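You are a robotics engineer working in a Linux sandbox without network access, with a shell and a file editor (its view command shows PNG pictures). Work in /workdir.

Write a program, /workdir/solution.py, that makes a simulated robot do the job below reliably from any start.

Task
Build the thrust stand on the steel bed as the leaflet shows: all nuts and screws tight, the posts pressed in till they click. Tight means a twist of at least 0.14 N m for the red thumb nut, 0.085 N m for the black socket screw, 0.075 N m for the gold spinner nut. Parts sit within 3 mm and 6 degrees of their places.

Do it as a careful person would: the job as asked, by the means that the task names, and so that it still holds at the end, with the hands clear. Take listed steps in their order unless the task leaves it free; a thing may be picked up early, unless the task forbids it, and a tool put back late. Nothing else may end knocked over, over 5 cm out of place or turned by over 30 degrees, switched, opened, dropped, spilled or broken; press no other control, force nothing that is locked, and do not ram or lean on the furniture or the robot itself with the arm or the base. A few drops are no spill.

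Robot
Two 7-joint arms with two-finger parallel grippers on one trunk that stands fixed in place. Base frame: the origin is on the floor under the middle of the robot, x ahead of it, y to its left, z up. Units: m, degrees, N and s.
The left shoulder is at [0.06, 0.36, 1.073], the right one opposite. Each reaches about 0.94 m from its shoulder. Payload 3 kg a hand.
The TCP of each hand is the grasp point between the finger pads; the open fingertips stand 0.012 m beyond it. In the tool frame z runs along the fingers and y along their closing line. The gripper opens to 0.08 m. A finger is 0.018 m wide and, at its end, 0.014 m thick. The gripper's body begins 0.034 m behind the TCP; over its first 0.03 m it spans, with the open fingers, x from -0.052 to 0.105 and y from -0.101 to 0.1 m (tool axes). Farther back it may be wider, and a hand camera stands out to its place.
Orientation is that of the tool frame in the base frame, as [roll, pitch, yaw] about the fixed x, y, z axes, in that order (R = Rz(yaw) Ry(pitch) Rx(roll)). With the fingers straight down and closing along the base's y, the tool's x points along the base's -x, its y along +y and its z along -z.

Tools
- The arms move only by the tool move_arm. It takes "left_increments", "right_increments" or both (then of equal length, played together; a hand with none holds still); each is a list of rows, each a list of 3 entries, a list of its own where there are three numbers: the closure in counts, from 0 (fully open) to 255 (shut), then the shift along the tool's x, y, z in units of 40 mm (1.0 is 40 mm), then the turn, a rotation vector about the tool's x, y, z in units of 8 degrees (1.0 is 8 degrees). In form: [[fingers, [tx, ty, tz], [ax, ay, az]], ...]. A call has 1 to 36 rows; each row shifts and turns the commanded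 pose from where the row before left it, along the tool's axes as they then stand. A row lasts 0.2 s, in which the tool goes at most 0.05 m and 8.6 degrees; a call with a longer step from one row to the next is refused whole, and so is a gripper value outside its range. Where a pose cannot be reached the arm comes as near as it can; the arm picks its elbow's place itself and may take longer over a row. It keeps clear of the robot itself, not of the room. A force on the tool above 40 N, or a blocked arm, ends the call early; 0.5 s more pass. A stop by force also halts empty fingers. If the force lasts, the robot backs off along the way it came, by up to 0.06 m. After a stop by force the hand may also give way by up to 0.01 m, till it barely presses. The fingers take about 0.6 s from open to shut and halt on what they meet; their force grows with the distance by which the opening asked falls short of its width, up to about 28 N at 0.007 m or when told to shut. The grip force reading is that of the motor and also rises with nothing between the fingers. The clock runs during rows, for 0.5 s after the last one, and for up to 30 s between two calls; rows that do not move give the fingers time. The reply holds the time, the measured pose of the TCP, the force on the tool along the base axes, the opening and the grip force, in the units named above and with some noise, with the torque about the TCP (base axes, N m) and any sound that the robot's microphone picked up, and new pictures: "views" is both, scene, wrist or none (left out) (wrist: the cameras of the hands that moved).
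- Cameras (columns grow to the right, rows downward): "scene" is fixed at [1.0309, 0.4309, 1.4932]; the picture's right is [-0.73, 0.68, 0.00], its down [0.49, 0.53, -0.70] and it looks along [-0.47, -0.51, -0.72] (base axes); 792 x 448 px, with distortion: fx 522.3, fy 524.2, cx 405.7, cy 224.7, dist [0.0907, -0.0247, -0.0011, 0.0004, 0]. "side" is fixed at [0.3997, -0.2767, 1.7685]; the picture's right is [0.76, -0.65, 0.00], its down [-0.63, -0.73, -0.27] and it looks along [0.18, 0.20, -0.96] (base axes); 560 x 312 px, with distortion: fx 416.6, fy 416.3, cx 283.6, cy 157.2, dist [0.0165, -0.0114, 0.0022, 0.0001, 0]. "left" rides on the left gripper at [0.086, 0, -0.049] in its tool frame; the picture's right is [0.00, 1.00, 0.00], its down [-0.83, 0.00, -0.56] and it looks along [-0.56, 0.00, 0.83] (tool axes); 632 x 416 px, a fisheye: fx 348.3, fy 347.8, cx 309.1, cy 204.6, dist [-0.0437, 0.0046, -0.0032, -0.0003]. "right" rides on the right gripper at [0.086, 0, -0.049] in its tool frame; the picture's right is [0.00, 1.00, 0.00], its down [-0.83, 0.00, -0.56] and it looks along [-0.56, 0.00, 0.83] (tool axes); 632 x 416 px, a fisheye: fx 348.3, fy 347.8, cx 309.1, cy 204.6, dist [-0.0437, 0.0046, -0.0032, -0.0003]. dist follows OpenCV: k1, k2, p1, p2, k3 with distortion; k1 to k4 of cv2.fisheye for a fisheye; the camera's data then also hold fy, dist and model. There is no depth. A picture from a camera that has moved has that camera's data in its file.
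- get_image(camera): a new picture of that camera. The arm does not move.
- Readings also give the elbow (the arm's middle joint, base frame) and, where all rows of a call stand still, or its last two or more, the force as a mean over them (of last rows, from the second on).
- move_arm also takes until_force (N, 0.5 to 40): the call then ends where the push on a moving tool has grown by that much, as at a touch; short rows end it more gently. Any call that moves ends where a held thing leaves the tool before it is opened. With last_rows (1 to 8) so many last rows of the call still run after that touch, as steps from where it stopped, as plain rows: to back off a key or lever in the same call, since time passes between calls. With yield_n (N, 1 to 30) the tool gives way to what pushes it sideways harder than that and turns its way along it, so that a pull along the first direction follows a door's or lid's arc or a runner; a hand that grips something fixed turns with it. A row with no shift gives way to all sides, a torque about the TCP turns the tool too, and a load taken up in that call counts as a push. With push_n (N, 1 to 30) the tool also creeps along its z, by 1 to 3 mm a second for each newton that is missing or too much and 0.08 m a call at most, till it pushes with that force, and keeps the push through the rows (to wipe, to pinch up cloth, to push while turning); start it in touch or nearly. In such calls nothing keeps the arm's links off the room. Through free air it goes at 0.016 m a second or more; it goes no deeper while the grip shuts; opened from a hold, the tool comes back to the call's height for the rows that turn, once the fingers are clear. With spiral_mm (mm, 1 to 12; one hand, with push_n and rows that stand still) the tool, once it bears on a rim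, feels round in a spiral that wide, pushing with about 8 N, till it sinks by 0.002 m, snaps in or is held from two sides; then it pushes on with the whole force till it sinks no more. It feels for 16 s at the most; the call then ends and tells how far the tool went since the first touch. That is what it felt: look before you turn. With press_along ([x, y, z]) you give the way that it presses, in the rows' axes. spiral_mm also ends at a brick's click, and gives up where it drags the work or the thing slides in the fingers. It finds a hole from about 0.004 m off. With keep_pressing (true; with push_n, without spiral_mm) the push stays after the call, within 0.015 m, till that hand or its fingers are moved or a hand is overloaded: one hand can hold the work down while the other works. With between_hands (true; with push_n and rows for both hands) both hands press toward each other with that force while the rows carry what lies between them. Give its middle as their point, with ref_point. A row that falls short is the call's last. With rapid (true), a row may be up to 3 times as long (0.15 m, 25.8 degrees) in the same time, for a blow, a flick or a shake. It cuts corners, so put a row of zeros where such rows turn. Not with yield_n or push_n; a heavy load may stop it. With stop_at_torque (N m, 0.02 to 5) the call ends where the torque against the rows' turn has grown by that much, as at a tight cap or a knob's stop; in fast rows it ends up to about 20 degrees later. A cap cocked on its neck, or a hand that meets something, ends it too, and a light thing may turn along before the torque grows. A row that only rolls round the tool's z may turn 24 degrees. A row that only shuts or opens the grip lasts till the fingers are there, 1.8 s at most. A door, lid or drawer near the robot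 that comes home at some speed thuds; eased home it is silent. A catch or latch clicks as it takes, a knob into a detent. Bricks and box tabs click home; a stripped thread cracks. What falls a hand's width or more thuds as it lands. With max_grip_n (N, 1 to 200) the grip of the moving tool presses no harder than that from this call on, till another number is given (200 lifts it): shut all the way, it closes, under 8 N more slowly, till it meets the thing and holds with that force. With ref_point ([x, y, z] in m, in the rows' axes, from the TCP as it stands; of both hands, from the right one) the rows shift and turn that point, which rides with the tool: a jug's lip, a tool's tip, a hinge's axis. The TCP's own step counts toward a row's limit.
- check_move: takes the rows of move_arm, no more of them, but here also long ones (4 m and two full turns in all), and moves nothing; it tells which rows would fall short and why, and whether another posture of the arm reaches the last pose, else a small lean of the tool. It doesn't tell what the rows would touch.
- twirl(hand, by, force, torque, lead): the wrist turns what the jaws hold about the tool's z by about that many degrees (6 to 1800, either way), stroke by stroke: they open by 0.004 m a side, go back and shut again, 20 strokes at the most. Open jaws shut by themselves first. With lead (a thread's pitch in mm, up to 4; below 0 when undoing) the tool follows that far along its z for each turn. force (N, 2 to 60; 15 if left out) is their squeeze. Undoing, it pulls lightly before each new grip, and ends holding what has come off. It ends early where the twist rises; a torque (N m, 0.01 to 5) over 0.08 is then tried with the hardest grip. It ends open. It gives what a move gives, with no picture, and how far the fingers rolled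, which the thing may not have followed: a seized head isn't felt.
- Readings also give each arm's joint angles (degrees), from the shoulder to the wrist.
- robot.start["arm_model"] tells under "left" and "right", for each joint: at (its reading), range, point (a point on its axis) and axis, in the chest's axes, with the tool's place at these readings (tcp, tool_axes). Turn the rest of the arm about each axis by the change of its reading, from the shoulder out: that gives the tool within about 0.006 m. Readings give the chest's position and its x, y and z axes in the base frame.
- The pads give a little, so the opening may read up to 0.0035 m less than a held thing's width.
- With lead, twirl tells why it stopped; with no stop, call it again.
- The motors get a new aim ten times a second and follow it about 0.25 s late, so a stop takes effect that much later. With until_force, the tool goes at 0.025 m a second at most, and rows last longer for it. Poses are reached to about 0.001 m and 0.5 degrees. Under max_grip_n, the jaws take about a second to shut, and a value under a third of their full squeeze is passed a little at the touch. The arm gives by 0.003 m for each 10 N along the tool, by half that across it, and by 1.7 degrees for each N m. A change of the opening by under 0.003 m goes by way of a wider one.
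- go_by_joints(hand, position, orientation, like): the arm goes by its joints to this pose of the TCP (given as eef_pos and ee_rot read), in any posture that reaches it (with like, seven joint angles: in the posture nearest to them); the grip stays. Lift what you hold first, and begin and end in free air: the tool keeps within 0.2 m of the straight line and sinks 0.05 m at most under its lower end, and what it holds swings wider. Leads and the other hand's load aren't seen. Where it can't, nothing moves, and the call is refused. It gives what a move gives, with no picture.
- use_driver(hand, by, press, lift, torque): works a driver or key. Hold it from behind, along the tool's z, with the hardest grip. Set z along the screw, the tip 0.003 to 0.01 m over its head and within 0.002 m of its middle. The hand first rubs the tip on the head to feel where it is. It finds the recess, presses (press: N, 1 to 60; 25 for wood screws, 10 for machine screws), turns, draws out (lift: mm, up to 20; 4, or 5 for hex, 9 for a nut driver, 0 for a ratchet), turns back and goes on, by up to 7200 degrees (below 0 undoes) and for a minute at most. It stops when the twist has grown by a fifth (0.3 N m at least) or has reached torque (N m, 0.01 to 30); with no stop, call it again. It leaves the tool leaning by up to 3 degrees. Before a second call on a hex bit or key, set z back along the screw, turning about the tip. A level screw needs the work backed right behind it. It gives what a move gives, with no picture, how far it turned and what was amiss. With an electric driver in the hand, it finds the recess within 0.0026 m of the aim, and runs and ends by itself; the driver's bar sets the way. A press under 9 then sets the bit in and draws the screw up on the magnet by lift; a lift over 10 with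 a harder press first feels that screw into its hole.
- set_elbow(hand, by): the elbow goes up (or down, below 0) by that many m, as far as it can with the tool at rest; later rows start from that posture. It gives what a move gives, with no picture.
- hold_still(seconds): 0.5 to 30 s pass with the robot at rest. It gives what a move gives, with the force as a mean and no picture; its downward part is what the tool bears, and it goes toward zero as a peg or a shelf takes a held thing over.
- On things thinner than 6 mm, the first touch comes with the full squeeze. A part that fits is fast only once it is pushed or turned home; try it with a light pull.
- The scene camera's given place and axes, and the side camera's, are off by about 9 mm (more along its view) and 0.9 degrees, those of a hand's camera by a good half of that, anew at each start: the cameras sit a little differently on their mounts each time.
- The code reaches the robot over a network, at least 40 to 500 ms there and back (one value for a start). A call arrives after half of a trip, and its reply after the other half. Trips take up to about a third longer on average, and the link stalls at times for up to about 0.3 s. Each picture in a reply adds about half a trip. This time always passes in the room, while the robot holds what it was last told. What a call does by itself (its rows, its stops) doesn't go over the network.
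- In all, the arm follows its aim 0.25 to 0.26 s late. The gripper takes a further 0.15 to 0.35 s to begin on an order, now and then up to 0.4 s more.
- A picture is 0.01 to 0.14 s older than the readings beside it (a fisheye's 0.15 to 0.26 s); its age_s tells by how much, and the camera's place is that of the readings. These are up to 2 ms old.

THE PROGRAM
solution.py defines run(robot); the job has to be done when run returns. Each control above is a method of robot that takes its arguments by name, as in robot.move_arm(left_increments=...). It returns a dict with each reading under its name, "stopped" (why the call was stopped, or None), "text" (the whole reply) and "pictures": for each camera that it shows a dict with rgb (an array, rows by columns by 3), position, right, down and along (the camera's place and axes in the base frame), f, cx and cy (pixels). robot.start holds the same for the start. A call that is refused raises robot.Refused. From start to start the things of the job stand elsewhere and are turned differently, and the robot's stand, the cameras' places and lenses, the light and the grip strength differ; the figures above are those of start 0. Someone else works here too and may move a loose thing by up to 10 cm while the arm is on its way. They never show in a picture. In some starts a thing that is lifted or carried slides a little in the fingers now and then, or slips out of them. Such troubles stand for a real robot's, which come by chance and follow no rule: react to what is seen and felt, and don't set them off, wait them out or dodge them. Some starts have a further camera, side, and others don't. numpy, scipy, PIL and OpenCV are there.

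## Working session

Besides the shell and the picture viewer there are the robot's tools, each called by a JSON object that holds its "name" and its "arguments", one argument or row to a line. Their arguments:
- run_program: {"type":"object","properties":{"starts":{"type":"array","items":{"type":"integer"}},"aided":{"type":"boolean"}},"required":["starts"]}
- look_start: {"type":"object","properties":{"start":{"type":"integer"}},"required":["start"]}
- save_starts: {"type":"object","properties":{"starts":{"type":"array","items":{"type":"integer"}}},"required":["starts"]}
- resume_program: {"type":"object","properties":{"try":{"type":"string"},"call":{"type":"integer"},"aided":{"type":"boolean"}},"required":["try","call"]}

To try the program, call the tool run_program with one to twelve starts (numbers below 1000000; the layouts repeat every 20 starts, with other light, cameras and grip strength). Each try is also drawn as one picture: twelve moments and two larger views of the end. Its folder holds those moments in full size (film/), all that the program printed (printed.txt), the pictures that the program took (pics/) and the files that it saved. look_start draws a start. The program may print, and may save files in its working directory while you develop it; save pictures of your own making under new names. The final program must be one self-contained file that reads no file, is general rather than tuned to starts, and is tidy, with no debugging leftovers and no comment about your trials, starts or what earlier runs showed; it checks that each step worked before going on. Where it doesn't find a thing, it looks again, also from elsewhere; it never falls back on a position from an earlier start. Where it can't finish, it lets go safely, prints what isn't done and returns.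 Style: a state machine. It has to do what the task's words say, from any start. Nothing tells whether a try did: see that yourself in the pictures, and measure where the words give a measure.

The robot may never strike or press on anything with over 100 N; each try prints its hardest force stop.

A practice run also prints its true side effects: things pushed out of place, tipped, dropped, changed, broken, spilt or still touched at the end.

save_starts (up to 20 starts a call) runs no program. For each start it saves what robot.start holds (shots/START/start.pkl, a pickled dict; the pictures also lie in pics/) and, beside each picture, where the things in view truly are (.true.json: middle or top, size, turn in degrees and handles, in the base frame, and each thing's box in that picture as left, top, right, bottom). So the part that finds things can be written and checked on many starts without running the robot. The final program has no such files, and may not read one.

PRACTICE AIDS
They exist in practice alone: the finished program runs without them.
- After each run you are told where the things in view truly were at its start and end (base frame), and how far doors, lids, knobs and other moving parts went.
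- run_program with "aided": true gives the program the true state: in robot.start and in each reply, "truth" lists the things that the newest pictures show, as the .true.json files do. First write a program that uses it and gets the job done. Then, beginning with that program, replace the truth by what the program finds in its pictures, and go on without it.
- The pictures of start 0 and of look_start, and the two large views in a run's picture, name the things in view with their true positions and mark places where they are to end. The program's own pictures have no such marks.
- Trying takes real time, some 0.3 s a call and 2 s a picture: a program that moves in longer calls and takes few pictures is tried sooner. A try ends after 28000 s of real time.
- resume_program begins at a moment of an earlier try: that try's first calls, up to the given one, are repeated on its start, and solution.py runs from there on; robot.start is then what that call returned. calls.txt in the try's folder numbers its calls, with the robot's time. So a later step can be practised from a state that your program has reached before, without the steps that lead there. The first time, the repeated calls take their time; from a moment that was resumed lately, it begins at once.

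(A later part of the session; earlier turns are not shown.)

```bash
cd /workdir/dev; mkdir -p old/v16; cp p[0-9]*.py old/v16/; cat p7_job.py
```

```text
# --------------------------------------------------------------------------
# The job, as the leaflet shows it
# --------------------------------------------------------------------------

@dataclass(eq=False)
class Step:
    """One part and its place. Lengths are in millimetres."""
    part: str
    base: str
    place: tuple          # in the frame of the base
    entry: float          # height over the place at which the part meets its guide
    loose: float = 0.0    # height at which it is let go, before it is fastened
    lean: float = 0.0     # degrees by which it is set leaning
    lead: float = 0.0     # pitch of a nut that the fingers turn
    torque: float = 0.0   # twist that tightens it, with a margin
    push: float = 0.0     # force that presses it home

    @property
    def perches(self):
        """Whether the part would fall off if it were let go before its first turns."""
        return self.entry - self.loose < 2

    @property
    def thread(self):
        """Degrees by which a nut turns from loose to tight."""
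        return 360 * self.loose / self.lead


DRIVER_HOME = Step("driver", "driver stand", (0, 0, 4), 40)
DRIVER_ASIDE = Step("driver", "driver stand", (-92, 0, 3), 11, lean=4)
LEAFLET_STEPS = (
    Step("spacer", "bed", (np.mean(STUDS), 0, 0), 46),
    Step("load cell", "bed", (0, 0, 12), 34),
    *(Step("thumb nut", "bed", (x, 0, 34), 12, loose=6.5, lead=1.0, torque=0.2) for x in STUDS),
    Step("motor", "load cell", (0, 0, 14), 8),
    *(Step("screw", "load cell", (x, 0, 16), 12, loose=5, torque=0.13) for x in sorted(SCREW_HOLES)),
    DRIVER_HOME,
    Step("propeller", "load cell", (0, 0, 48), 14),
    Step("spinner nut", "load cell", (0, 0, 57), 5.5, loose=4.5, lead=0.8, torque=0.12),
    *(Step("post", "bed", (x, y, -8), 8, loose=1.7, push=20) for x, y in GUARD_SPOTS),
    Step("guard ring", "bed", (0, 0, 55.5), 12, loose=4.5),
)
*POST_STEPS, RING_STEP = GUARD_STEPS = LEAFLET_STEPS[-4:]
SCREW_STEPS = [step for step in LEAFLET_STEPS if step.part == "screw"]
LOOSE_PARTS = ("guard ring", "load cell", "motor", "spacer", "propeller", "thumb nut", "spinner nut", "screw")
PEG_HEIGHT = 13 * MM
SPARE_HOLE_LEAN = 11

FIRST_LOOKS = ((0.5, -0.25), (0.5, 0.0), (0.6, -0.2), (0.5, -0.4))
PARKING = {"left": pointing_down((0.30, 0.62, 1.15)), "right": pointing_down((0.48, -0.34, 1.12))}
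SURVEY_LOOKS = ((-0.1, -0.22, -25), (-0.1, 0.0, -25), (-0.1, 0.24, -25),
                (0.1, 0.24, -10), (0.1, 0.0, -10), (0.1, -0.22, -10))
CALIBRATION_LOOKS = ((0.2, -90, 0), (0.15, -90, -25), (0.2, 0, 15), (0.2, 0, -30),
                     (0.15, 90, -25), (0.2, 90, 0), (0.18, 170, -15))
MOUNT_DOUBT = spread(5, 5, 7, 0.6, 0.6, 0.6)
HOVER = 70 * MM
MOST_SETBACKS = 12


class State(enum.Enum):
    PREPARE = enum.auto()
    SURVEY = enum.auto()
    NEXT_STEP = enum.auto()
    LOCATE = enum.auto()
    GRIP = enum.auto()
    STAGE = enum.auto()
    DRIVE = enum.auto()
    CARRY = enum.auto()
    SET_IN = enum.auto()
    CHECK = enum.auto()
    TWIRL = enum.auto()
    PRESS = enum.auto()
    RECOVER = enum.auto()
    INSPECT = enum.auto()
    GIVE_UP = enum.auto()
    DONE = enum.auto()


class Builder:
    """The state machine. Each state is the method of its name and returns the next state."""

    def __init__(self, robot):
        self.right, self.left = Hand(robot, "right"), Hand(robot, "left")
        self.hand = self.right
        self.bench = Bench()
        self.first_view = None
        self.surveyed = False
        self.step = self.thing = self.goal = None
        self.agenda = list(LEAFLET_STEPS)
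        self.seated = {}       # step -> the thing that sits at its place
        self.fastened = set()
        self.done = set()
        self.turned = 0.0      # degrees by which the present nut has been turned on
        self.setbacks = 0

    def run(self):
        state = State.PREPARE
        while state is not State.DONE:
            try:
                state = getattr(self, state.name.lower())()
            except Trouble as trouble:
                print(f"Setback: {trouble}.")
                if isinstance(trouble, Dropped):
                    self.lose(self.hand.load, apply(self.hand.pose @ self.hand.hold, self.hand.load.kind.shape.centre))
                    self.hand.load = None
                self.setbacks += 1
                state = State.RECOVER
            if self.setbacks > MOST_SETBACKS and state is not State.DONE:
                state = State.GIVE_UP

    # ---- Looking -----------------------------------------------------------

    def look_at(self, target, reach, yaw=0.0, tilt=0.0):
        """A list with one view of the point, or with none if the hand can't get there."""
        tool = plan_view(self.bench, self.right, target, reach, yaw, tilt)
        if tool is None:
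            return []
        self.right.ask_opening(FULL_OPENING)
        travel(self.bench, self.right, tool)
        return [self.right.look()]

    def look_twice_at(self, target, reach):
        yaw = wrap(yaw_of(self.right.aim) - 180)
        return self.look_at(target, reach, yaw, -10) + self.look_at(target, reach, yaw - math.copysign(90, yaw - 30), 0)

    def look_round(self, yaw=0.0):
        middle = self.bench.named("bed")[0].centre
        return [view for x, y, tilt in SURVEY_LOOKS
                for view in self.look_at((middle[0] + x, middle[1] + y, self.bench.height), 0.3, yaw, tilt)]

    def find_loose_parts(self, views):
        """Gives a pose to each loose part that has none yet and shows in the views."""
        bench = self.bench
        for name in LOOSE_PARTS:
            missing = [thing for thing in bench.named(name) if thing.pose is None]
            support = PEG_HEIGHT * (name == "propeller")
            fits = bench.detect(KINDS[name], views, bench.area(), support, count=6 * len(missing)) if missing else []
            for thing in missing:
                score, pose = best_of([fit for fit in fits if bench.overlap(thing.kind.shape, fit[1]) < 2 * MM])
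                thing.pose = pose if score > SURE_MERIT else None

    def calibrate(self, views, reaches, marks_only=False):
        """Fits the camera's mount and the bed together; what else is known moves with the bed."""
        bed = self.bench.named("bed")[0]
        pose = refine(BED, bed.pose, views, bed.pose, spread(10, 10, 5, yaw=2), self.bench.blockers(bed),
                      reaches, marks_only, MOUNT_DOUBT)
        correction = pose @ inverse(bed.pose)
        for thing in self.bench.known():
            thing.pose = correction @ thing.pose
        self.bench.height = pose[2, 3] - 10 * MM

    def track(self, views):
        """Keeps the places of the bed and the holders under the hand up to date."""
        hand = self.hand
        held = [(hand.load.kind.shape, hand.pose @ hand.hold)] if hand.load else []
        for base in self.bench.known():
            below = np.hypot(*(base.centre - hand.pose[:3, 3])[:2]) < base.kind.shape.radius
            if views and below and base.kind.name in ("bed", "rack", "driver stand"):
                self.bench.track(base, views, held)

    def measure(self, thing):
        """Takes the place of a part on which others are to sit."""
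        views = self.look_twice_at(apply(thing.pose, (0, 0, 0.02)), 0.15)
        self.track(views)
        shape, blockers = thing.kind.shape, self.bench.blockers(thing)
        level = flat(*thing.pose[:2, 3], self.bench.height + 22 * MM, yaw_of(thing.pose))
        score, pose = settle_on(thing.kind, level, views, blockers, 3) if views else (0, None)
        if score < LEAST_MERIT:
            raise Trouble(f"the {thing.kind.name} can't be seen in its place")
        thing.pose = refine(shape, pose, views, pose, spread(0.5, 0.5, yaw=0.3), blockers, (1.5, 1, 1), True)

    def holders(self, kind):
        """Poses in which a thing of a kind would stand in a holder or sit on its guide."""
        poses = []
        if kind.name == "post":
            poses += [rack.pose @ shift(x * MM, 0, 6 * MM) for rack in self.bench.named("rack") for x in RACK_HOLES]
        if kind.name == "driver":
            poses += self.seats(DRIVER_HOME) + self.seats(DRIVER_ASIDE)
        elif self.step and self.step.part == kind.name:
            poses += [raised(self.place(self.step), height * MM) for height in np.arange(0, self.step.entry + 5, 5)]
        taken = [thing.pose for thing in self.bench.known() if thing.kind is kind]
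        return [pose for pose in poses if all(distance(pose, other) > 8 * MM for other in taken)]

    def fit_in_holder(self, kind, pose, views, skip=None):
        lean = min(8.0, 0.4 / kind.shape.radius)
        yaw = lean * (kind.period > 0)
        return fit_within(kind.shape, pose, views, self.bench.blockers(skip), kind.shape.centre * (1, 1, 0),
                          spread(0, 0, 3, lean / 2, lean / 2, yaw), spread(0.6, 0.6, 2, lean / 2, lean / 2, yaw))

    def candidates(self, kind, views, area, guesses=()):
        """(merit, pose) pairs for the ways in which a thing may lie in an area, best first:
        in a holder, flat on something or, failing that, propped against something."""
        bench, shape = self.bench, kind.shape
        fits = [self.fit_in_holder(kind, pose, nearest_views(pose[:3, 3] + shape.centre, views) or views)
                for pose in self.holders(kind) if common_area(area, area_round(pose[:3, 3], 5 * MM))]
        supports = [(0.0, common_area(area, bench.area()))]
        for name, height in (("bed", 10 * MM), ("propeller stand", PEG_HEIGHT), ("load cell", 44 * MM)):
            for below in bench.named(name):
                if below.pose is not None and (name != "load cell" or below in self.seated.values()):
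                    corners = apply(below.pose, below.kind.shape.corners)
                    supports.append((height, common_area(area, zip(corners.min(0), corners.max(0)))))
        for falls, count in ((kind.rests, 4), (kind.propped_rests, 1)):
            found = [fit for (height, part), fall in itertools.product(supports, falls) if part
                     for fit in bench.detect(kind, views, part, height, fall, count)]
            likeliest = [pose for _, pose in sorted(found, key=lambda fit: -fit[0])[:4]]
            fits += found + [bench.fit_propped(kind, pose, views) for pose in likeliest + list(guesses)]
            if best_of(fits)[0] > SURE_MERIT:
                break
        return sorted(fits, key=lambda fit: -fit[0])

    def examine(self, thing, pose):
        """Looks closely at a spot where the thing may be; gives the best merit and pose."""
        middle = apply(pose, thing.kind.shape.centre)
        thing.pose = pose
        try:
            views = self.look_twice_at(middle, 0.13 + 0.7 * thing.kind.shape.radius)
        finally:
            thing.pose = None
        return best_of(self.candidates(thing.kind, views, area_round(middle, 20 * MM), [pose]) if views else [])

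    def seek(self, thing, nearby):
        """The pose of a lost thing, near where it was last or anywhere on the bench, or None."""
        if nearby:
            views = self.look_twice_at((*thing.last_seen[:2], self.bench.height + 20 * MM), 0.27)
            area = area_round(thing.last_seen, 0.13)
        else:
            views, area = self.look_round(yaw=(0, 45, -45)[int(self.setbacks) % 3]), self.bench.area()
        examined = []
        for score, pose in self.candidates(thing.kind, views, area) if views else ():
            middle = apply(pose, thing.kind.shape.centre)
            if score < LEAST_MERIT / 2 or len(examined) == 3:
                break
            if all(np.linalg.norm(middle - other) > 20 * MM for other in examined):
                examined.append(middle)
                score, pose = self.examine(thing, pose)
                if score > SURE_MERIT - 0.015 * self.setbacks:
                    return pose
        return None

    def look_at_load(self):
        """Brings the pose of the held thing up to date; tells how far it has shifted."""
        hand, shape = self.hand, self.hand.load.kind.shape
        view = hand.look()
        score, pose = fit_in_fingers(shape, hand.pose @ hand.hold, view, hand.grasp.contact)
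        before = hand.hold
        if score > LEAST_MERIT:
            hand.hold = inverse(hand.pose) @ pose
        self.track([view])
        return np.linalg.norm(apply(hand.hold, shape.corners) - apply(before, shape.corners), axis=1).max()

    # ---- Places ------------------------------------------------------------

    def place(self, step):
        return self.bench.named(step.base)[0].pose @ shift(*(np.array(step.place) * MM))

    def seats(self, step, yaw=0.0):
        """The ways in which a part that has been set in may have come to rest."""
        place = self.place(step) @ turn("z", yaw)
        if step.lead:
            return [raised(place, height * MM) for height in np.arange(0, step.entry + 1, 5)]
        if step.lean:
            return [place] + [place @ turn("z", side) @ turn("y", SPARE_HOLE_LEAN) @ turn("z", -side)
                              for side in range(0, 360, 30)]
        return [raised(place, step.loose / 3 * MM)]

    def goals(self):
        """The poses in which the present part may be set in, and their costs."""
        step, period = self.step, self.thing.kind.period
        yaws = np.arange(0, 360, period or 7.5)
        rest = raised(self.place(step), step.loose * MM) @ turn("x", step.lean)
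        costs = 10.0 * (np.abs(wrap(yaws)) > 10) * (step.part == "driver")
        return np.array([rest @ turn("z", yaw) for yaw in yaws]), costs

    def sits(self, step, pose, height_mm):
        """Whether a pose is at the step's place, or no more than so high over it."""
        relative, kind = inverse(self.place(step)) @ pose, KINDS[step.part]
        turned = abs(wrap(yaw_of(relative), kind.period)) if kind.period else 0.0
        heights = apply(relative, kind.shape.corners)[:, 2] - kind.shape.corners[:, 2]
        return (np.hypot(*relative[:2, 3]) < 2.5 * MM and turned < 5 and lean_of(relative) < 10 + 2 * step.lean
                and -5 * MM < heights.mean() < height_mm * MM and heights.max() < (height_mm + 2) * MM)

    def is_in(self, pose):
        """Whether the present part is far enough in to be fastened, or to stay."""
        step = self.step
        return self.sits(step, pose, step.entry + 1.5 if step.lead or step in GUARD_STEPS else step.loose + 2.5)

    def posts_are_fast(self):
        """Whether as many clicks hold as there are posts in the bed."""
        return self.right.clicks + self.left.clicks >= sum(step in self.seated for step in POST_STEPS)

    def is_threaded(self, step):
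        """Whether a nut or screw was last known to be some way along its thread."""
        return step.torque and self.sits(step, self.seated[step].pose, step.loose - 1.5)

    def staging_goals(self, hand):
        """Poses on a free spot of the mat in which the present part can be set down, and their costs."""
        thing, bench = self.thing, self.bench
< truncated lines 300-470 >
...NDS["driver"].shape.height + 15 * MM
        views = [self.first_view] + self.look_round()
        self.calibrate(views, (12, 10, 8, 6, 4, 3, 2, 1.5, 1))
        bench.find_mat(views)
        for name in ("leaflet", "driver stand", "rack"):
            score, pose = best_of(bench.detect(KINDS[name], views, bench.mat, count=8))
            if score < LEAST_MERIT:
                raise Trouble(f"the {name} is not in sight")
            bench.add(name, pose)
        bench.add("driver", bench.named("driver stand")[0].pose @ shift(z=4 * MM))
        for pose in self.holders(KINDS["post"]):
            bench.add("post", pose)
        bench.unseen_height = MOTOR.height
        bed = bench.named("bed")[0]
        close = [view for look in CALIBRATION_LOOKS for view in self.look_at(bed.pose[:3, 3], *look)]
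        self.calibrate(views + close, (24, 20, 16, 12, 10, 8, 6, 4, 3, 2, 1.5, 1))
        self.calibrate(views + close, (2, 1.5, 1, 1), marks_only=True)
        if len(close) < 3 or merit(BED, bed.pose, close, bench.blockers(bed)) < SURE_MERIT:
            raise Trouble("the views of the bed do not agree")
        bench.find_mat(views)
        for step in LEAFLET_STEPS:
            if step.part in LOOSE_PARTS:
                bench.add(step.part)
        self.find_loose_parts(views)
        for yaw in (60, -60):
            if len(bench.known()) < len(bench.things):
                self.find_loose_parts(self.look_round(yaw))
        for propeller in (thing for thing in bench.named("propeller") if thing.pose is not None):
            score, pose = best_of(bench.detect(KINDS["propeller stand"], views, area_round(propeller.centre, 0.04)))
            bench.add("propeller stand", pose if score > LEAST_MERIT / 2 else None)
        bench.unseen_height = 0.0
        self.surveyed = True
        return State.NEXT_STEP

    def next_step(self):
        waiting = [step for step in self.agenda if step not in self.done]
        if not waiting:
            return State.INSPECT
        step = waiting[0]
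        if step is not self.step:
            if step.part == "motor":
                self.measure(self.bench.named(step.base)[0])
            if step is POST_STEPS[0]:
                self.right.clicks = self.left.clicks = 0
            self.step, self.setbacks = step, 0
        if step in self.seated:
            self.thing = self.seated[step]
            return State.CHECK
        spare = [thing for thing in self.bench.named(step.part) if thing not in self.seated.values()]
        just_lost = [thing for thing in spare if thing.pose is None and thing.last_seen is not None]
        self.thing = (just_lost or sorted(spare, key=lambda thing: 999 if thing.pose is None else lean_of(thing.pose) // 20))[0]
        return State.LOCATE if self.thing.pose is None else State.GRIP

    def locate(self):
        """Searches for the present part: where it was last, then all over the bench."""
        thing, bench = self.thing, self.bench
        bench.unseen_height = thing.kind.shape.height + 5 * MM
        try:
            pose = None if thing.last_seen is None else self.seek(thing, nearby=True)
            pose = self.seek(thing, nearby=False) if pose is None else pose
        finally:
            bench.unseen_height = 0.0
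        if pose is None:
            self.setbacks += 2
            raise Trouble(f"the {thing.kind.name} can't be found")
        thing.pose = pose
        return self.after_seating(pose) if self.is_in(pose) else State.NEXT_STEP

    def grip(self):
        """Looks at the part once more from just above, and picks it up."""
        hand, thing = self.hand, self.thing
        for looks in itertools.count():
            grasp = plan_grasp(self.bench, hand, thing, *self.goals(), end_on=self.step.perches)
            if grasp is None:
                return State.STAGE
            hover = raised(thing.pose @ inverse(grasp.approach), HOVER)
            stays = distance(hand.aim, hover) < 8 * MM and angle_between(hand.aim, hover) < 30
            hand.ask_opening(grasp.opening)
            travel(self.bench, hand, hover)
            if looks > (0 if stays else 2):
                break
            views = [hand.look()]
            self.track(views)
            if thing.kind.shape.height > 50 * MM and lean_of(thing.pose) < 20:
                score, pose = self.fit_in_holder(thing.kind, thing.pose, views, thing)
            else:
                score, pose = settle_on(thing.kind, thing.pose, views, self.bench.blockers(thing), 4)
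            if score < (LEAST_MERIT if self.setbacks else SURE_MERIT):
                self.lose(thing, thing.centre)
                raise Trouble(f"the {thing.kind.name} is no longer where it was")
            thing.pose = pose
        self.pick_up(grasp)
        self.look_at_load()
        return State.DRIVE if self.step is DRIVER_HOME else State.CARRY

    def stage(self):
        """Moves a part that can't go straight to its place to a free spot, upright if it can."""
        if self.driver_is_in_the_way():
            self.plan_driver_detour()
            return State.NEXT_STEP
        self.setbacks += 1
        for hand in (self.right, self.left):
            grasp = plan_grasp(self.bench, hand, self.thing, *self.staging_goals(hand))
            if grasp is not None:
                break
        else:
            self.lose(self.thing, self.thing.centre)
            raise Trouble(f"no hand can get at the {self.step.part}")
        if hand is self.left:
            self.park(self.right)
        self.hand = hand
        hand.ask_opening(grasp.opening)
        travel(self.bench, hand, raised(self.thing.pose @ inverse(grasp.approach), HOVER))
        self.pick_up(grasp)
        self.put_aside()
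        return State.RECOVER

    def drive(self):
        """Tightens the next loose screw with the driver that the hand holds."""
        hand = self.hand
        step = next((step for step in SCREW_STEPS if step not in self.fastened), None)
        if step not in self.seated or lean_of(hand.hold) < 170:
            return State.CARRY

        def head():
            return apply(self.place(step), (0, 0, SCREW.height))

        def over_head(yaw):
            return pointing_down(head() + (step.loose + 4.5) * MM * UP, yaw) @ shift(*-hand.hold[:3, 3])

        yaws = range(0, 360, 15)
        index = easiest(self.bench, hand, [over_head(yaw) for yaw in yaws], hand.opening)
        if index is None:
            raise Trouble("the driver can't be brought over the screw")
        travel(self.bench, hand, raised(over_head(yaws[index]), 30 * MM))
        self.look_at_load()
        if lean_of(hand.hold) < 177.5:
            self.setbacks += 1
            return State.CARRY
        start, tip = over_head(yaws[index]), hand.hold[:3, 3]
        if not self.come_down_to(start):
            raise Trouble("the driver's tip met something over the screw")
        hand.home_in(start, tip)
        stopped = self.turn_screw(step, tip)
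        if not stopped:
            hand.lower(20 * MM)
        depth = head()[2] - apply(hand.pose, tip)[2]
        hand.rise(40 * MM)
        if stopped and depth > 1.5 * MM:
            self.seated[step].pose = self.place(step)
            self.fastened.add(step)
            return State.DRIVE
        if depth > 4 * MM and not self.is_threaded(step):
            self.lose(self.seated[step], head())
            self.done.discard(step)
            raise Trouble("the screw is no longer in its hole")
        raise Trouble("the screw is not tight yet")

    def carry(self):
        """Takes the part to above its place and sees how it sits in the fingers."""
        step = self.step
        for _ in range(3):
            goal = self.carry_over(*self.goals(), (step.entry - step.loose + 35) * MM)
            if goal is None:
                break
            self.goal = inverse(self.place(step)) @ goal
            if self.look_at_load() < 4 * MM:
                if self.holds_end_on() or not step.perches:
                    return State.SET_IN
                break
        self.put_aside()
        raise Trouble(f"the {step.part} has to be gripped anew")

    def set_in(self):
        """Lowers the part on to its guide, feels it in and lets go."""
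        hand, step, centre = self.hand, self.step, self.thing.kind.shape.centre
        goal, guided = self.place(step) @ self.goal, (step.entry - step.loose) * MM
        tool = goal @ inverse(hand.hold)
        start = raised(tool, guided + 3 * MM)

        def height():
            return (apply(hand.pose @ hand.hold, centre) - apply(goal, centre))[2]

        hand.follow([raised(tool, hand.aim[2, 3] - tool[2, 3])])
        if hand.lower(hand.aim[2, 3] - start[2, 3]) and height() > guided + 5 * MM:
            raise Trouble(f"the {step.part} touched something too early")
        hand.home_in(start, apply(hand.hold, centre * (1, 1, 0)))
        self.feel_in(height, guided)
        if height() > 2.5 * MM:
            self.look_at_load()
            if height() > max(2.5 * MM, 0.4 * guided):
                if self.setbacks % 4 == 3 and step.part != "driver":
                    hand.rise(guided + 10 * MM)
                    self.put_aside()
                raise Trouble(f"the {step.part} did not go in")
        self.thing.pose, self.seated[step], self.turned = goal, self.thing, 0.0
        if step.perches:
            hand.load = None
            self.turn_nut()
        hand.let_go(hand.grasp.opening)
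        hand.rise(60 * MM)
        return State.CHECK

    def check(self):
        """Sees that the part sits at its place. A screw hardly shows on the
        black mount; it has been felt to go in, and the driver will feel it again."""
        step, thing = self.step, self.thing
        over_it = np.hypot(*(self.hand.pose[:2, 3] - thing.centre[:2])) < thing.kind.shape.radius + 10 * MM
        for from_here in (True, False)[not over_it:]:
            views = [self.hand.look()] if from_here else self.look_twice_at(thing.centre, 0.13 + thing.kind.shape.radius)
            self.track(views)
            if step in SCREW_STEPS:
                return self.after_seating(thing.pose)
            seats = self.seats(step, yaw_of(inverse(self.place(step)) @ thing.pose))
            score, pose = best_of([self.fit_in_holder(thing.kind, seat, views, thing) for seat in seats if views])
            if score > SURE_MERIT - 0.08 and self.is_in(pose):
                return self.after_seating(pose)
        if self.is_threaded(step):
            self.setbacks += 1
            return self.after_seating(thing.pose)
        self.lose(thing, thing.centre)
        raise Trouble(f"the {step.part} is not seen at its place")

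    def twirl(self):
        """Grips the nut anew and turns it on; one that has bound too high up is first backed off."""
        hand, step, nut = self.hand, self.step, self.thing
        place = self.place(step)
        spot = (*place[:2, 3], max(nut.pose[2, 3], place[2, 3]) + 15.5 * MM)
        opening = (nut.kind.grips[0][2] + 12) * MM
        tools = [pointing_down(spot, yaw) for yaw in range(0, 360, 15)]
        index = easiest(self.bench, hand, tools, opening, skip=nut)
        if index is None:
            raise Trouble(f"the fingers can't get round the {step.part}")
        hand.ask_opening(opening)
        travel(self.bench, hand, raised(tools[index], 50 * MM))
        if not self.come_down_to(tools[index]):
            raise Trouble(f"the fingers met something on their way to the {step.part}")
        if step in self.fastened:
            self.fastened.remove(step)
            self.turned += hand.twirl(-300, step.lead, 2 * step.torque)
            self.setbacks += 2
        self.turn_nut()
        hand.set_opening(opening)
        hand.rise(50 * MM)
        return State.CHECK

    def press(self):
        """Presses on one post after the other with the shut fingers, through the
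        ring if that is on, till all have clicked and the present part is down."""
        hand, thing = self.hand, self.thing
        is_down = self.sits(self.step, thing.pose, 2.5)
        top = POST.height + 4 * MM * (RING_STEP in self.seated)
        hand.ask_opening(0)
        for step in (step for step in reversed(POST_STEPS) if step in self.seated):
            spot = apply(self.place(step), (0, 0, top)) + FINGERTIP_BEYOND * UP
            tools = [pointing_down(spot + 6 * MM * UP, yaw) for yaw in range(0, 360, 30)]
            index = easiest(self.bench, hand, raised(np.array(tools), 12 * MM * (not is_down)), 0)
            if index is None:
                raise Trouble("the fingers can't get at a post")
            travel(self.bench, hand, raised(tools[index], 25 * MM))
            self.come_down_to(raised(tools[index], -3 * MM))
            hand.push_down(min(28, 15 + 2 * self.setbacks), ARM_SPLAY)
            hand.rise(30 * MM)
            if is_down and self.posts_are_fast():
                break
        self.setbacks += 1
        self.look_at(thing.centre, 0.13 + thing.kind.shape.radius, wrap(yaw_of(hand.aim) - 180))
        return State.CHECK

    def recover(self):
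        """Gets the hands clear and takes the job up again."""
        hand = self.hand
        if hand.pose[2, 3] < self.bench.height + 0.2:
            hand.rise(50 * MM)
        if hand is self.left:
            if hand.load:
                self.put_aside()
            self.park(hand)
            self.hand = self.right
        if not self.surveyed:
            return State.PREPARE
        if self.hand.load:
            return State.DRIVE if self.step is DRIVER_HOME else State.CARRY
        return State.NEXT_STEP

    def inspect(self):
        """Takes a last look at the finished stand and clears the hand away."""
        views = self.look_twice_at(self.place(RING_STEP)[:3, 3], 0.22)
        self.track(views)
        faults = []
        for step, thing in self.seated.items():
            if step.part in ("propeller", "guard ring") and views:
                _, pose = self.fit_in_holder(thing.kind, thing.pose, views, thing)
                if not self.sits(step, pose, 3):
                    faults.append(f"the {step.part} is not quite at its place")
        self.park(self.right)
        if not self.posts_are_fast():
            faults.append("a post was not heard to click")
        print("Not done: " + "; ".join(faults) + "." if faults else "The thrust stand is built.")
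        return State.DONE

    def give_up(self):
        """Lets go safely and tells what is not done."""
        for action in (self.put_aside,) * bool(self.hand.load) + (lambda: self.park(self.hand),):
            try:
                action()
            except Trouble as trouble:
                print(f"Setback: {trouble}.")
        undone = [step.part for step in LEAFLET_STEPS
                  if step not in self.done or (step in SCREW_STEPS and step not in self.fastened)]
        print("Not done: " + ", ".join(undone) + ".")
        return State.DONE


def run(robot):
    Builder(robot).run()
```

{"name": "run_program", "arguments": {
  "starts": [40,23,29,38,21,33,36,50,34,57,45,22],
  "aided": true
}}

```text
start 40: the program ran to its end; ended at 394 s after 152 calls; force stops 0; side effects: none; picture: runs/018_start40/film.png
truly, at the start (base frame, m): brass spacer block middle [0.529, 0.207, 0.746], turned -75.0 degrees; load cell middle [0.584, -0.138, 0.753], turned -59.0 degrees; mounted motor middle [0.581, -0.286, 0.764], turned -44.0 degrees; pink propeller middle [0.778, -0.377, 0.757], turned -78.0 degrees; guard ring middle [0.822, 0.13, 0.748], turned 157.0 degrees; red thumb nut middle [0.617, -0.019, 0.747], turned -48.0 degrees; red thumb nut middle [0.583, 0.076, 0.747], turned 55.0 degrees; black socket screw middle [0.579, -0.375, 0.749], turned -90.0 degrees; black socket screw middle [0.61, -0.385, 0.749], turned -87.0 degrees; guard post middle [0.64, 0.135, 0.784], turned -90.0 degrees; guard post middle [0.64, 0.09, 0.784], turned -90.0 degrees; guard post middle [0.64, 0.045, 0.784], turned -90.0 degrees; gold spinner nut middle [0.703, -0.36, 0.751], turned -129.0 degrees; blue hex driver middle [0.658, -0.427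, 0.815], turned -90.0 degrees; boxed receiver middle [0.663, 0.32, 0.748], turned -170.0 degrees; steel bed middle [0.738, -0.145, 0.768], turned -90.0 degrees
truly, at the end (base frame, m): brass spacer block middle [0.738, -0.069, 0.756], turned -90.0 degrees; load cell middle [0.698, -0.122, 0.762], turned -87.0 degrees; mounted motor middle [0.581, -0.286, 0.764], turned -44.0 degrees; pink propeller middle [0.778, -0.377, 0.757], turned -78.0 degrees; guard ring middle [0.822, 0.13, 0.748], turned 157.0 degrees; red thumb nut middle [0.617, -0.019, 0.747], turned -48.0 degrees; red thumb nut middle [0.583, 0.076, 0.747], turned 55.0 degrees; black socket screw middle [0.579, -0.375, 0.749], turned -90.0 degrees; black socket screw middle [0.61, -0.385, 0.749], turned -87.0 degrees; guard post middle [0.64, 0.135, 0.784], turned -90.0 degrees; guard post middle [0.64, 0.09, 0.784], turned -90.0 degrees; guard post middle [0.64, 0.045, 0.784], turned -90.0 degrees; gold spinner nut middle [0.703, -0.36, 0.751], turned -129.0 degrees; blue hex driver middle [0.658, -0.427, 0.815], turned -90.0 degrees
truly, parts that move: teal mailer right inner wall turns from 90 (shut) to 0 (open) degrees: -0 at the start, -0 to -0 on the way, -0 at the end; teal mailer right wall top turns from 90 (shut) to 0 (open) degrees: -0 at the start, -0 to -0 on the way, -0 at the end
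Setback: injected drop of the spacer.
Setback: injected drop of the load cell.
Setback: no hand can get at the load cell.
Setback: no hand can get at the load cell.
Setback: no hand can get at the load cell.
Setback: no hand can get at the load cell.
Setback: no hand can get at the load cell.
Setback: no hand can get at the load cell.
Not done: load cell, thumb nut, thumb nut, motor, screw, screw, driver, propeller, spinner nut, post, post, post, guard ring.

start 23: the program ran to its end; ended at 367 s after 149 calls; force stops 0; side effects: none; picture: runs/018_start23/film.png
truly, at the start (base frame, m): brass spacer block middle [0.497, -0.118, 0.746], turned -100.0 degrees; load cell middle [0.533, -0.266, 0.753], turned -89.0 degrees; mounted motor middle [0.503, -0.46, 0.764], turned 95.0 degrees; pink propeller middle [0.728, -0.427, 0.757], turned -78.0 degrees; guard ring middle [0.739, 0.103, 0.748], turned -21.0 degrees; red thumb nut middle [0.525, 0.035, 0.747], turned -83.0 degrees; red thumb nut middle [0.601, 0.166, 0.747], turned -74.0 degrees; black socket screw middle [0.527, -0.05, 0.749], turned 43.0 degrees; black socket screw middle [0.458, -0.364, 0.749], turned -142.0 degrees; guard post middle [0.59, 0.085, 0.784], turned -90.0 degrees; guard post middle [0.59, 0.04, 0.784], turned -90.0 degrees; guard post middle [0.59, -0.005, 0.784], turned -90.0 degrees; gold spinner nut middle [0.466, -0.232, 0.751], turned 28.0 degrees; boxed receiver middle [0.613, 0.27, 0.748], turned -170.0 degrees; blue hex driver middle [0.608, -0.477, 0.815], turned -90.0 degrees; teal mailer right inner wall middle [0.581, 0.365, 0.741], turned to -0.0 degrees (shut 90.0, open 0.0)
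truly, at the end (base frame, m): brass spacer block middle [0.688, -0.119, 0.756], turned -90.0 degrees; load cell middle [0.642, -0.186, 0.762], turned -88.0 degrees; mounted motor middle [0.503, -0.46, 0.764], turned 95.0 degrees; pink propeller middle [0.728, -0.427, 0.757], turned -78.0 degrees; guard ring middle [0.739, 0.103, 0.748], turned -21.0 degrees; red thumb nut middle [0.525, 0.035, 0.747], turned -83.0 degrees; red thumb nut middle [0.601, 0.166, 0.747], turned -74.0 degrees; black socket screw middle [0.527, -0.05, 0.749], turned 43.0 degrees; black socket screw middle [0.458, -0.364, 0.749], turned -142.0 degrees; guard post middle [0.59, 0.085, 0.784], turned -90.0 degrees; guard post middle [0.59, 0.04, 0.784], turned -90.0 degrees; guard post middle [0.59, -0.005, 0.784], turned -90.0 degrees; gold spinner nut middle [0.466, -0.232, 0.751], turned 28.0 degrees; blue hex driver middle [0.608, -0.477, 0.815], turned -90.0 degrees
truly, parts that move: teal mailer right inner wall turns from 90 (shut) to 0 (open) degrees: -0 at the start, -0 to -0 on the way, -0 at the end
Setback: injected drop of the spacer.
Setback: injected drop of the load cell.
Setback: no hand can get at the load cell.
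Setback: no hand can get at the load cell.
Setback: no hand can get at the load cell.
Setback: no hand can get at the load cell.
Setback: no hand can get at the load cell.
Setback: no hand can get at the load cell.
Not done: load cell, thumb nut, thumb nut, motor, screw, screw, driver, propeller, spinner nut, post, post, post, guard ring.

start 29: the program ran to its end; ended at 1598 s after 541 calls; force stops 0; side effects: none; picture: runs/018_start29/film.png
truly, at the start (base frame, m): brass spacer block middle [0.384, -0.003, 0.746], turned 62.0 degrees; load cell middle [0.459, -0.194, 0.753], turned 92.0 degrees; mounted motor middle [0.423, -0.35, 0.764], turned -178.0 degrees; pink propeller middle [0.628, -0.377, 0.757], turned -78.0 degrees; guard ring middle [0.663, 0.077, 0.748], turned 5.0 degrees; red thumb nut middle [0.428, 0.175, 0.747], turned -78.0 degrees; red thumb nut middle [0.377, 0.091, 0.747], turned 12.0 degrees; black socket screw middle [0.801, -0.41, 0.749], turned -171.0 degrees; black socket screw middle [0.463, -0.395, 0.749], turned -161.0 degrees; guard post middle [0.49, 0.135, 0.784], turned -90.0 degrees; guard post middle [0.49, 0.09, 0.784], turned -90.0 degrees; guard post middle [0.49, 0.045, 0.784], turned -90.0 degrees; gold spinner nut middle [0.564, -0.387, 0.751], turned 104.0 degrees; blue hex driver middle [0.508, -0.427, 0.815], turned -90.0 degrees; boxed receiver middle [0.513, 0.32, 0.748], turned -170.0 degrees; leaflet middle [0.885, -0.086, 0.873], turned -88.0 degrees
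truly, at the end (base frame, m): brass spacer block middle [0.587, -0.069, 0.756], turned 90.0 degrees; load cell middle [0.588, -0.121, 0.775], turned -90.0 degrees; mounted motor middle [0.418, -0.262, 0.755], turned 146.0 degrees; pink propeller middle [0.628, -0.377, 0.757], turned -78.0 degrees; guard ring middle [0.663, 0.077, 0.748], turned 5.0 degrees; red thumb nut middle [0.587, -0.046, 0.791], turned -133.0 degrees; red thumb nut middle [0.588, -0.093, 0.791], turned -36.0 degrees; black socket screw middle [0.801, -0.41, 0.749], turned -171.0 degrees; black socket screw middle [0.463, -0.395, 0.749], turned -161.0 degrees; guard post middle [0.49, 0.135, 0.784], turned -90.0 degrees; guard post middle [0.49, 0.09, 0.784], turned -90.0 degrees; guard post middle [0.49, 0.045, 0.784], turned -90.0 degrees; gold spinner nut middle [0.564, -0.387, 0.751], turned 104.0 degrees; blue hex driver middle [0.508, -0.427, 0.815], turned -90.0 degrees; teal mailer front wall middle [0.408, 0.59, 0.741], turned to 0.0 degrees (shut 90.0, open 0.0); teal mailer left front ear middle [0.41, 0.689, 0.741], turned to -0.0 degrees (shut 90.0, open 0.0)
truly, parts that move: teal mailer front wall turns from 90 (shut) to 0 (open) degrees: 0 at the start, 0 to 0 on the way, 0 at the end; teal mailer right inner wall turns from 90 (shut) to 0 (open) degrees: -0 at the start, -0 to -0 on the way, -0 at the end; teal mailer right wall top turns from 90 (shut) to 0 (open) degrees: -0 at the start, -0 to -0 on the way, -0 at the end; teal mailer left front ear turns from 90 (shut) to 0 (open) degrees: -0 at the start, -0 to -0 on the way, -0 at the end
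Setback: injected drop of the spacer.
Setback: injected drop of the load cell.
Setback: injected drop of the load cell.
Setback: injected drop of the thumb nut.
Setback: injected drop of the motor.
Setback: the fingers met something on their way to the motor.
Setback: the fingers met something on their way to the motor.
Setback: the fingers met something on their way to the motor.
Setback: the fingers met something on their way to the motor.
Setback: the fingers met something on their way to the motor.
Setback: the fingers met something on their way to the motor.
Setback: the fingers met something on their way to the motor.
Setback: the fingers met something on their way to the motor.
Setback: the fingers met something on their way to the motor.
Setback: the fingers met something on their way to the motor.
Setback: the fingers met something on their way to the motor.
Setback: the fingers met something on their way to the motor.
Not done: motor, screw, screw, driver, propeller, spinner nut, post, post, post, guard ring.

start 38: the program ran to its end; ended at 450 s after 154 calls; force stops 0; side effects: none; picture: runs/018_start38/film.png
truly, at the start (base frame, m): brass spacer block middle [0.396, -0.02, 0.746], turned -94.0 degrees; load cell middle [0.399, -0.414, 0.753], turned -114.0 degrees; mounted motor middle [0.377, -0.598, 0.764], turned -88.0 degrees; pink propeller middle [0.578, -0.577, 0.757], turned -78.0 degrees; guard ring middle [0.637, 0.009, 0.748], turned -14.0 degrees; red thumb nut middle [0.544, -0.167, 0.747], turned -82.0 degrees; red thumb nut middle [0.392, -0.225, 0.747], turned 113.0 degrees; black socket screw middle [0.386, -0.307, 0.749], turned 22.0 degrees; black socket screw middle [0.633, -0.544, 0.749],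 turned -172.0 degrees; guard post middle [0.44, -0.065, 0.784], turned -90.0 degrees; guard post middle [0.44, -0.11, 0.784], turned -90.0 degrees; guard post middle [0.44, -0.155, 0.784], turned -90.0 degrees; gold spinner nut middle [0.367, -0.705, 0.751], turned -78.0 degrees; blue hex driver middle [0.458, -0.627, 0.815], turned -90.0 degrees; steel bed middle [0.538, -0.344, 0.768], turned -90.0 degrees; boxed receiver middle [0.463, 0.12, 0.748], turned -170.0 degrees
truly, at the end (base frame, m): brass spacer block middle [0.538, -0.27, 0.756], turned 90.0 degrees; load cell middle [0.499, -0.34, 0.762], turned -90.0 degrees; mounted motor middle [0.377, -0.598, 0.764], turned -88.0 degrees; pink propeller middle [0.578, -0.577, 0.757], turned -78.0 degrees; guard ring middle [0.637, 0.009, 0.748], turned -14.0 degrees; red thumb nut middle [0.544, -0.167, 0.747], turned -82.0 degrees; red thumb nut middle [0.392, -0.225, 0.747], turned 113.0 degrees; black socket screw middle [0.386, -0.307, 0.749], turned 22.0 degrees; black socket screw middle [0.633, -0.544, 0.749], turned -172.0 degrees; guard post middle [0.462, -0.134, 0.747], turned 22.0 degrees; guard post middle [0.44, -0.11, 0.784], turned -90.0 degrees; guard post middle [0.44, -0.155, 0.784], turned -90.0 degrees; gold spinner nut middle [0.367, -0.705, 0.751], turned -78.0 degrees; steel bed middle [0.538, -0.344, 0.768], turned -90.0 degrees; blue hex driver middle [0.458, -0.627, 0.815], turned -90.0 degrees; teal mailer left inner wall middle [0.431, 0.565, 0.741], turned to -0.0 degrees (shut 90.0, open 0.0)
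truly, parts that move: teal mailer left inner wall turns from 90 (shut) to 0 (open) degrees: -0 at the start, -0 to -0 on the way, -0 at the end; teal mailer right inner wall turns from 90 (shut) to 0 (open) degrees: -0 at the start, -0 to -0 on the way, -0 at the end; teal mailer right wall top turns from 90 (shut) to 0 (open) degrees: -0 at the start, -0 to -0 on the way, -0 at the end
Setback: injected drop of the spacer.
Setback: injected drop of the load cell.
Setback: no hand can get at the load cell.
Setback: no hand can get at the load cell.
Setback: no hand can get at the load cell.
Setback: no hand can get at the load cell.
Setback: no hand can get at the load cell.
Setback: no hand can get at the load cell.
Not done: load cell, thumb nut, thumb nut, motor, screw, screw, driver, propeller, spinner nut, post, post, post, guard ring.

start 21: the program ran to its end; ended at 1728 s after 532 calls; force stops 0; side effects: none; picture: runs/018_start21/film.png
truly, at the start (base frame, m): brass spacer block middle [0.457, 0.052, 0.746], turned 97.0 degrees; load cell middle [0.47, -0.129, 0.753], turned 95.0 degrees; mounted motor middle [0.471, -0.32, 0.764], turned 42.0 degrees; pink propeller middle [0.678, -0.377, 0.757], turned -78.0 degrees; guard ring middle [0.664, 0.164, 0.748], turned 5.0 degrees; red thumb nut middle [0.754, 0.008, 0.747], turned 48.0 degrees; red thumb nut middle [0.632, 0.041, 0.747], turned 24.0 degrees; black socket screw middle [0.517, -0.505, 0.749], turned 45.0 degrees; black socket screw middle [0.771, -0.265, 0.749], turned 125.0 degrees; guard post middle [0.54, 0.135, 0.784], turned -90.0 degrees; guard post middle [0.54, 0.09, 0.784], turned -90.0 degrees; guard post middle [0.54, 0.045, 0.784], turned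 -90.0 degrees; gold spinner nut middle [0.41, -0.25, 0.751], turned -141.0 degrees; blue hex driver middle [0.558, -0.427, 0.815], turned -90.0 degrees; boxed receiver middle [0.563, 0.32, 0.748], turned -170.0 degrees; steel bed middle [0.638, -0.145, 0.768], turned -90.0 degrees
truly, at the end (base frame, m): brass spacer block middle [0.637, -0.069, 0.756], turned 90.0 degrees; load cell middle [0.637, -0.121, 0.775], turned -90.0 degrees; mounted motor middle [0.637, -0.174, 0.8], turned -90.0 degrees; pink propeller middle [0.678, -0.377, 0.757], turned -78.0 degrees; guard ring middle [0.664, 0.164, 0.748], turned 5.0 degrees; red thumb nut middle [0.637, -0.093, 0.791], turned 35.0 degrees; red thumb nut middle [0.636, -0.046, 0.791], turned -15.0 degrees; black socket screw middle [0.567, -0.486, 0.744], turned 45.0 degrees; black socket screw middle [0.779, -0.231, 0.744], turned 93.0 degrees; guard post middle [0.54, 0.135, 0.784], turned -90.0 degrees; guard post middle [0.54, 0.09, 0.784], turned -90.0 degrees; guard post middle [0.54, 0.045, 0.784], turned -90.0 degrees; gold spinner nut middle [0.41, -0.25, 0.751], turned -141.0 degrees; blue hex driver middle [0.558, -0.427, 0.815], turned -90.0 degrees; teal mailer front wall middle [0.458, 0.59, 0.741], turned to 0.0 degrees (shut 90.0, open 0.0); teal mailer left front ear middle [0.46, 0.689, 0.741], turned to -0.0 degrees (shut 90.0, open 0.0)
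truly, parts that move: teal mailer front wall turns from 90 (shut) to 0 (open) degrees: 0 at the start, 0 to 0 on the way, 0 at the end; teal mailer right inner wall turns from 90 (shut) to 0 (open) degrees: -0 at the start, -0 to -0 on the way, -0 at the end; teal mailer right wall top turns from 90 (shut) to 0 (open) degrees: -0 at the start, -0 to -0 on the way, -0 at the end; teal mailer left front ear turns from 90 (shut) to 0 (open) degrees: -0 at the start, -0 to -0 on the way, -0 at the end
Setback: the spacer has slipped out of the fingers.
Setback: injected drop of the motor.
Setback: injected drop of the motor.
Setback: injected drop of the screw.
Setback: injected drop of the screw.
Setback: the screw can't be found.
Setback: the screw can't be found.
Setback: the screw can't be found.
Setback: the screw can't be found.
Not done: screw, screw, driver, propeller, spinner nut, post, post, post, guard ring.

start 33: the program ran to its end; ended at 1098 s after 301 calls; force stops 0; side effects: none; picture: runs/018_start33/film.png
truly, at the start (base frame, m): brass spacer block middle [0.419, -0.013, 0.746], turned 122.0 degrees; load cell middle [0.372, -0.162, 0.753], turned -87.0 degrees; mounted motor middle [0.451, -0.256, 0.764], turned -24.0 degrees; pink propeller middle [0.628, -0.377, 0.757], turned -78.0 degrees; guard ring middle [0.61, 0.119, 0.748], turned 8.0 degrees; red thumb nut middle [0.423, -0.092, 0.747], turned 81.0 degrees; red thumb nut middle [0.389, 0.089, 0.747], turned 115.0 degrees; black socket screw middle [0.561, -0.42, 0.749], turned -63.0 degrees; black socket screw middle [0.497, -0.509, 0.749], turned -19.0 degrees; guard post middle [0.49, 0.135, 0.784], turned -90.0 degrees; guard post middle [0.49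, 0.09, 0.784], turned -90.0 degrees; guard post middle [0.49, 0.045, 0.784], turned -90.0 degrees; gold spinner nut middle [0.443, -0.142, 0.751], turned 46.0 degrees; blue hex driver middle [0.508, -0.427, 0.815], turned -90.0 degrees; boxed receiver middle [0.513, 0.32, 0.748], turned -170.0 degrees; steel bed middle [0.588, -0.144, 0.768], turned -90.0 degrees
truly, at the end (base frame, m): brass spacer block middle [0.586, -0.069, 0.756], turned 91.0 degrees; load cell middle [0.587, -0.121, 0.775], turned -90.0 degrees; mounted motor middle [0.504, -0.282, 0.756], turned 176.0 degrees; pink propeller middle [0.628, -0.377, 0.757], turned -78.0 degrees; guard ring middle [0.61, 0.119, 0.748], turned 8.0 degrees; red thumb nut middle [0.586, -0.093, 0.791], turned 45.0 degrees; red thumb nut middle [0.586, -0.046, 0.791], turned 74.0 degrees; black socket screw middle [0.561, -0.42, 0.749], turned -63.0 degrees; black socket screw middle [0.497, -0.509, 0.749], turned -19.0 degrees; guard post middle [0.49, 0.135, 0.784], turned -90.0 degrees; guard post middle [0.49, 0.09, 0.784], turned -90.0 degrees; guard post middle [0.49, 0.045, 0.784], turned -90.0 degrees; gold spinner nut middle [0.443, -0.142, 0.751], turned 46.0 degrees; blue hex driver middle [0.508, -0.427, 0.815], turned -90.0 degrees; teal mailer front wall middle [0.408, 0.59, 0.741], turned to 0.0 degrees (shut 90.0, open 0.0); teal mailer left front ear middle [0.41, 0.689, 0.741], turned to -0.0 degrees (shut 90.0, open 0.0)
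truly, parts that move: teal mailer front wall turns from 90 (shut) to 0 (open) degrees: 0 at the start, 0 to 0 on the way, 0 at the end; teal mailer right inner wall turns from 90 (shut) to 0 (open) degrees: -0 at the start, -0 to -0 on the way, -0 at the end; teal mailer left front ear turns from 90 (shut) to 0 (open) degrees: -0 at the start, -0 to -0 on the way, -0 at the end; teal mailer right wall top turns from 90 (shut) to 0 (open) degrees: -0 at the start, -0 to -0 on the way, -0 at the end
Setback: the spacer has slipped out of the fingers.
Setback: injected drop of the motor.
Setback: injected drop of the motor.
Setback: no hand can get at the motor.
Setback: no hand can get at the motor.
Setback: no hand can get at the motor.
Setback: no hand can get at the motor.
Setback: no hand can get at the motor.
Setback: no hand can get at the motor.
Not done: motor, screw, screw, driver, propeller, spinner nut, post, post, post, guard ring.

start 36: the program ran to its end; ended at 1171 s after 429 calls; force stops 0; side effects: none; picture: runs/018_start36/film.png
truly, at the start (base frame, m): brass spacer block middle [0.442, 0.063, 0.746], turned 112.0 degrees; load cell middle [0.482, -0.078, 0.753], turned -100.0 degrees; mounted motor middle [0.454, -0.251, 0.764], turned 65.0 degrees; pink propeller middle [0.678, -0.377, 0.757], turned -78.0 degrees; guard ring middle [0.736, 0.156, 0.748], turned -14.0 degrees; red thumb nut middle [0.421, -0.154, 0.747], turned -68.0 degrees; red thumb nut middle [0.586, 0.082, 0.747], turned 152.0 degrees; black socket screw middle [0.505, -0.341, 0.749], turned -68.0 degrees; black socket screw middle [0.433, -0.498, 0.749], turned 122.0 degrees; guard post middle [0.54, 0.135, 0.784], turned -90.0 degrees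; guard post middle [0.54, 0.09, 0.784], turned -90.0 degrees; guard post middle [0.54, 0.045, 0.784], turned -90.0 degrees; gold spinner nut middle [0.619, -0.502, 0.751], turned 103.0 degrees; blue hex driver middle [0.558, -0.427, 0.815], turned -90.0 degrees; boxed receiver middle [0.563, 0.32, 0.748], turned -170.0 degrees; steel bed middle [0.638, -0.144, 0.768], turned -90.0 degrees
truly, at the end (base frame, m): brass spacer block middle [0.637, -0.069, 0.756], turned 90.0 degrees; load cell middle [0.637, -0.12, 0.775], turned -89.0 degrees; mounted motor middle [0.638, -0.174, 0.8], turned 90.0 degrees; pink propeller middle [0.678, -0.377, 0.757], turned -78.0 degrees; guard ring middle [0.736, 0.156, 0.748], turned -14.0 degrees; red thumb nut middle [0.636, -0.045, 0.791], turned -90.0 degrees; red thumb nut middle [0.637, -0.092, 0.791], turned 119.0 degrees; black socket screw middle [0.638, -0.198, 0.792], turned 17.0 degrees; black socket screw middle [0.638, -0.15, 0.792], turned 142.0 degrees; guard post middle [0.54, 0.135, 0.784], turned -90.0 degrees; guard post middle [0.54, 0.09, 0.784], turned -90.0 degrees; guard post middle [0.54, 0.045, 0.784], turned -90.0 degrees; gold spinner nut middle [0.619, -0.502, 0.751], turned 103.0 degrees; blue hex driver middle [0.686, -0.243, 0.761], turned -21.0 degrees; teal mailer front wall middle [0.458, 0.59, 0.741], turned to 0.0 degrees (shut 90.0, open 0.0); teal mailer left front ear middle [0.46, 0.689, 0.741], turned to -0.0 degrees (shut 90.0, open 0.0)
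truly, parts that move: teal mailer front wall turns from 90 (shut) to 0 (open) degrees: 0 at the start, 0 to 0 on the way, 0 at the end; teal mailer right inner wall turns from 90 (shut) to 0 (open) degrees: -0 at the start, -0 to -0 on the way, -0 at the end; teal mailer left front ear turns from 90 (shut) to 0 (open) degrees: -0 at the start, -0 to -0 on the way, -0 at the end
Setback: injected drop of the motor.
Setback: injected drop of the motor.
Setback: injected drop of the screw.
Setback: injected drop of the screw.
Setback: injected drop of the driver.
Setback: no hand can get at the driver.
Setback: no hand can get at the driver.
Setback: no hand can get at the driver.
Setback: no hand can get at the driver.
Setback: no hand can get at the driver.
Setback: no hand can get at the driver.
Not done: screw, screw, driver, propeller, spinner nut, post, post, post, guard ring.

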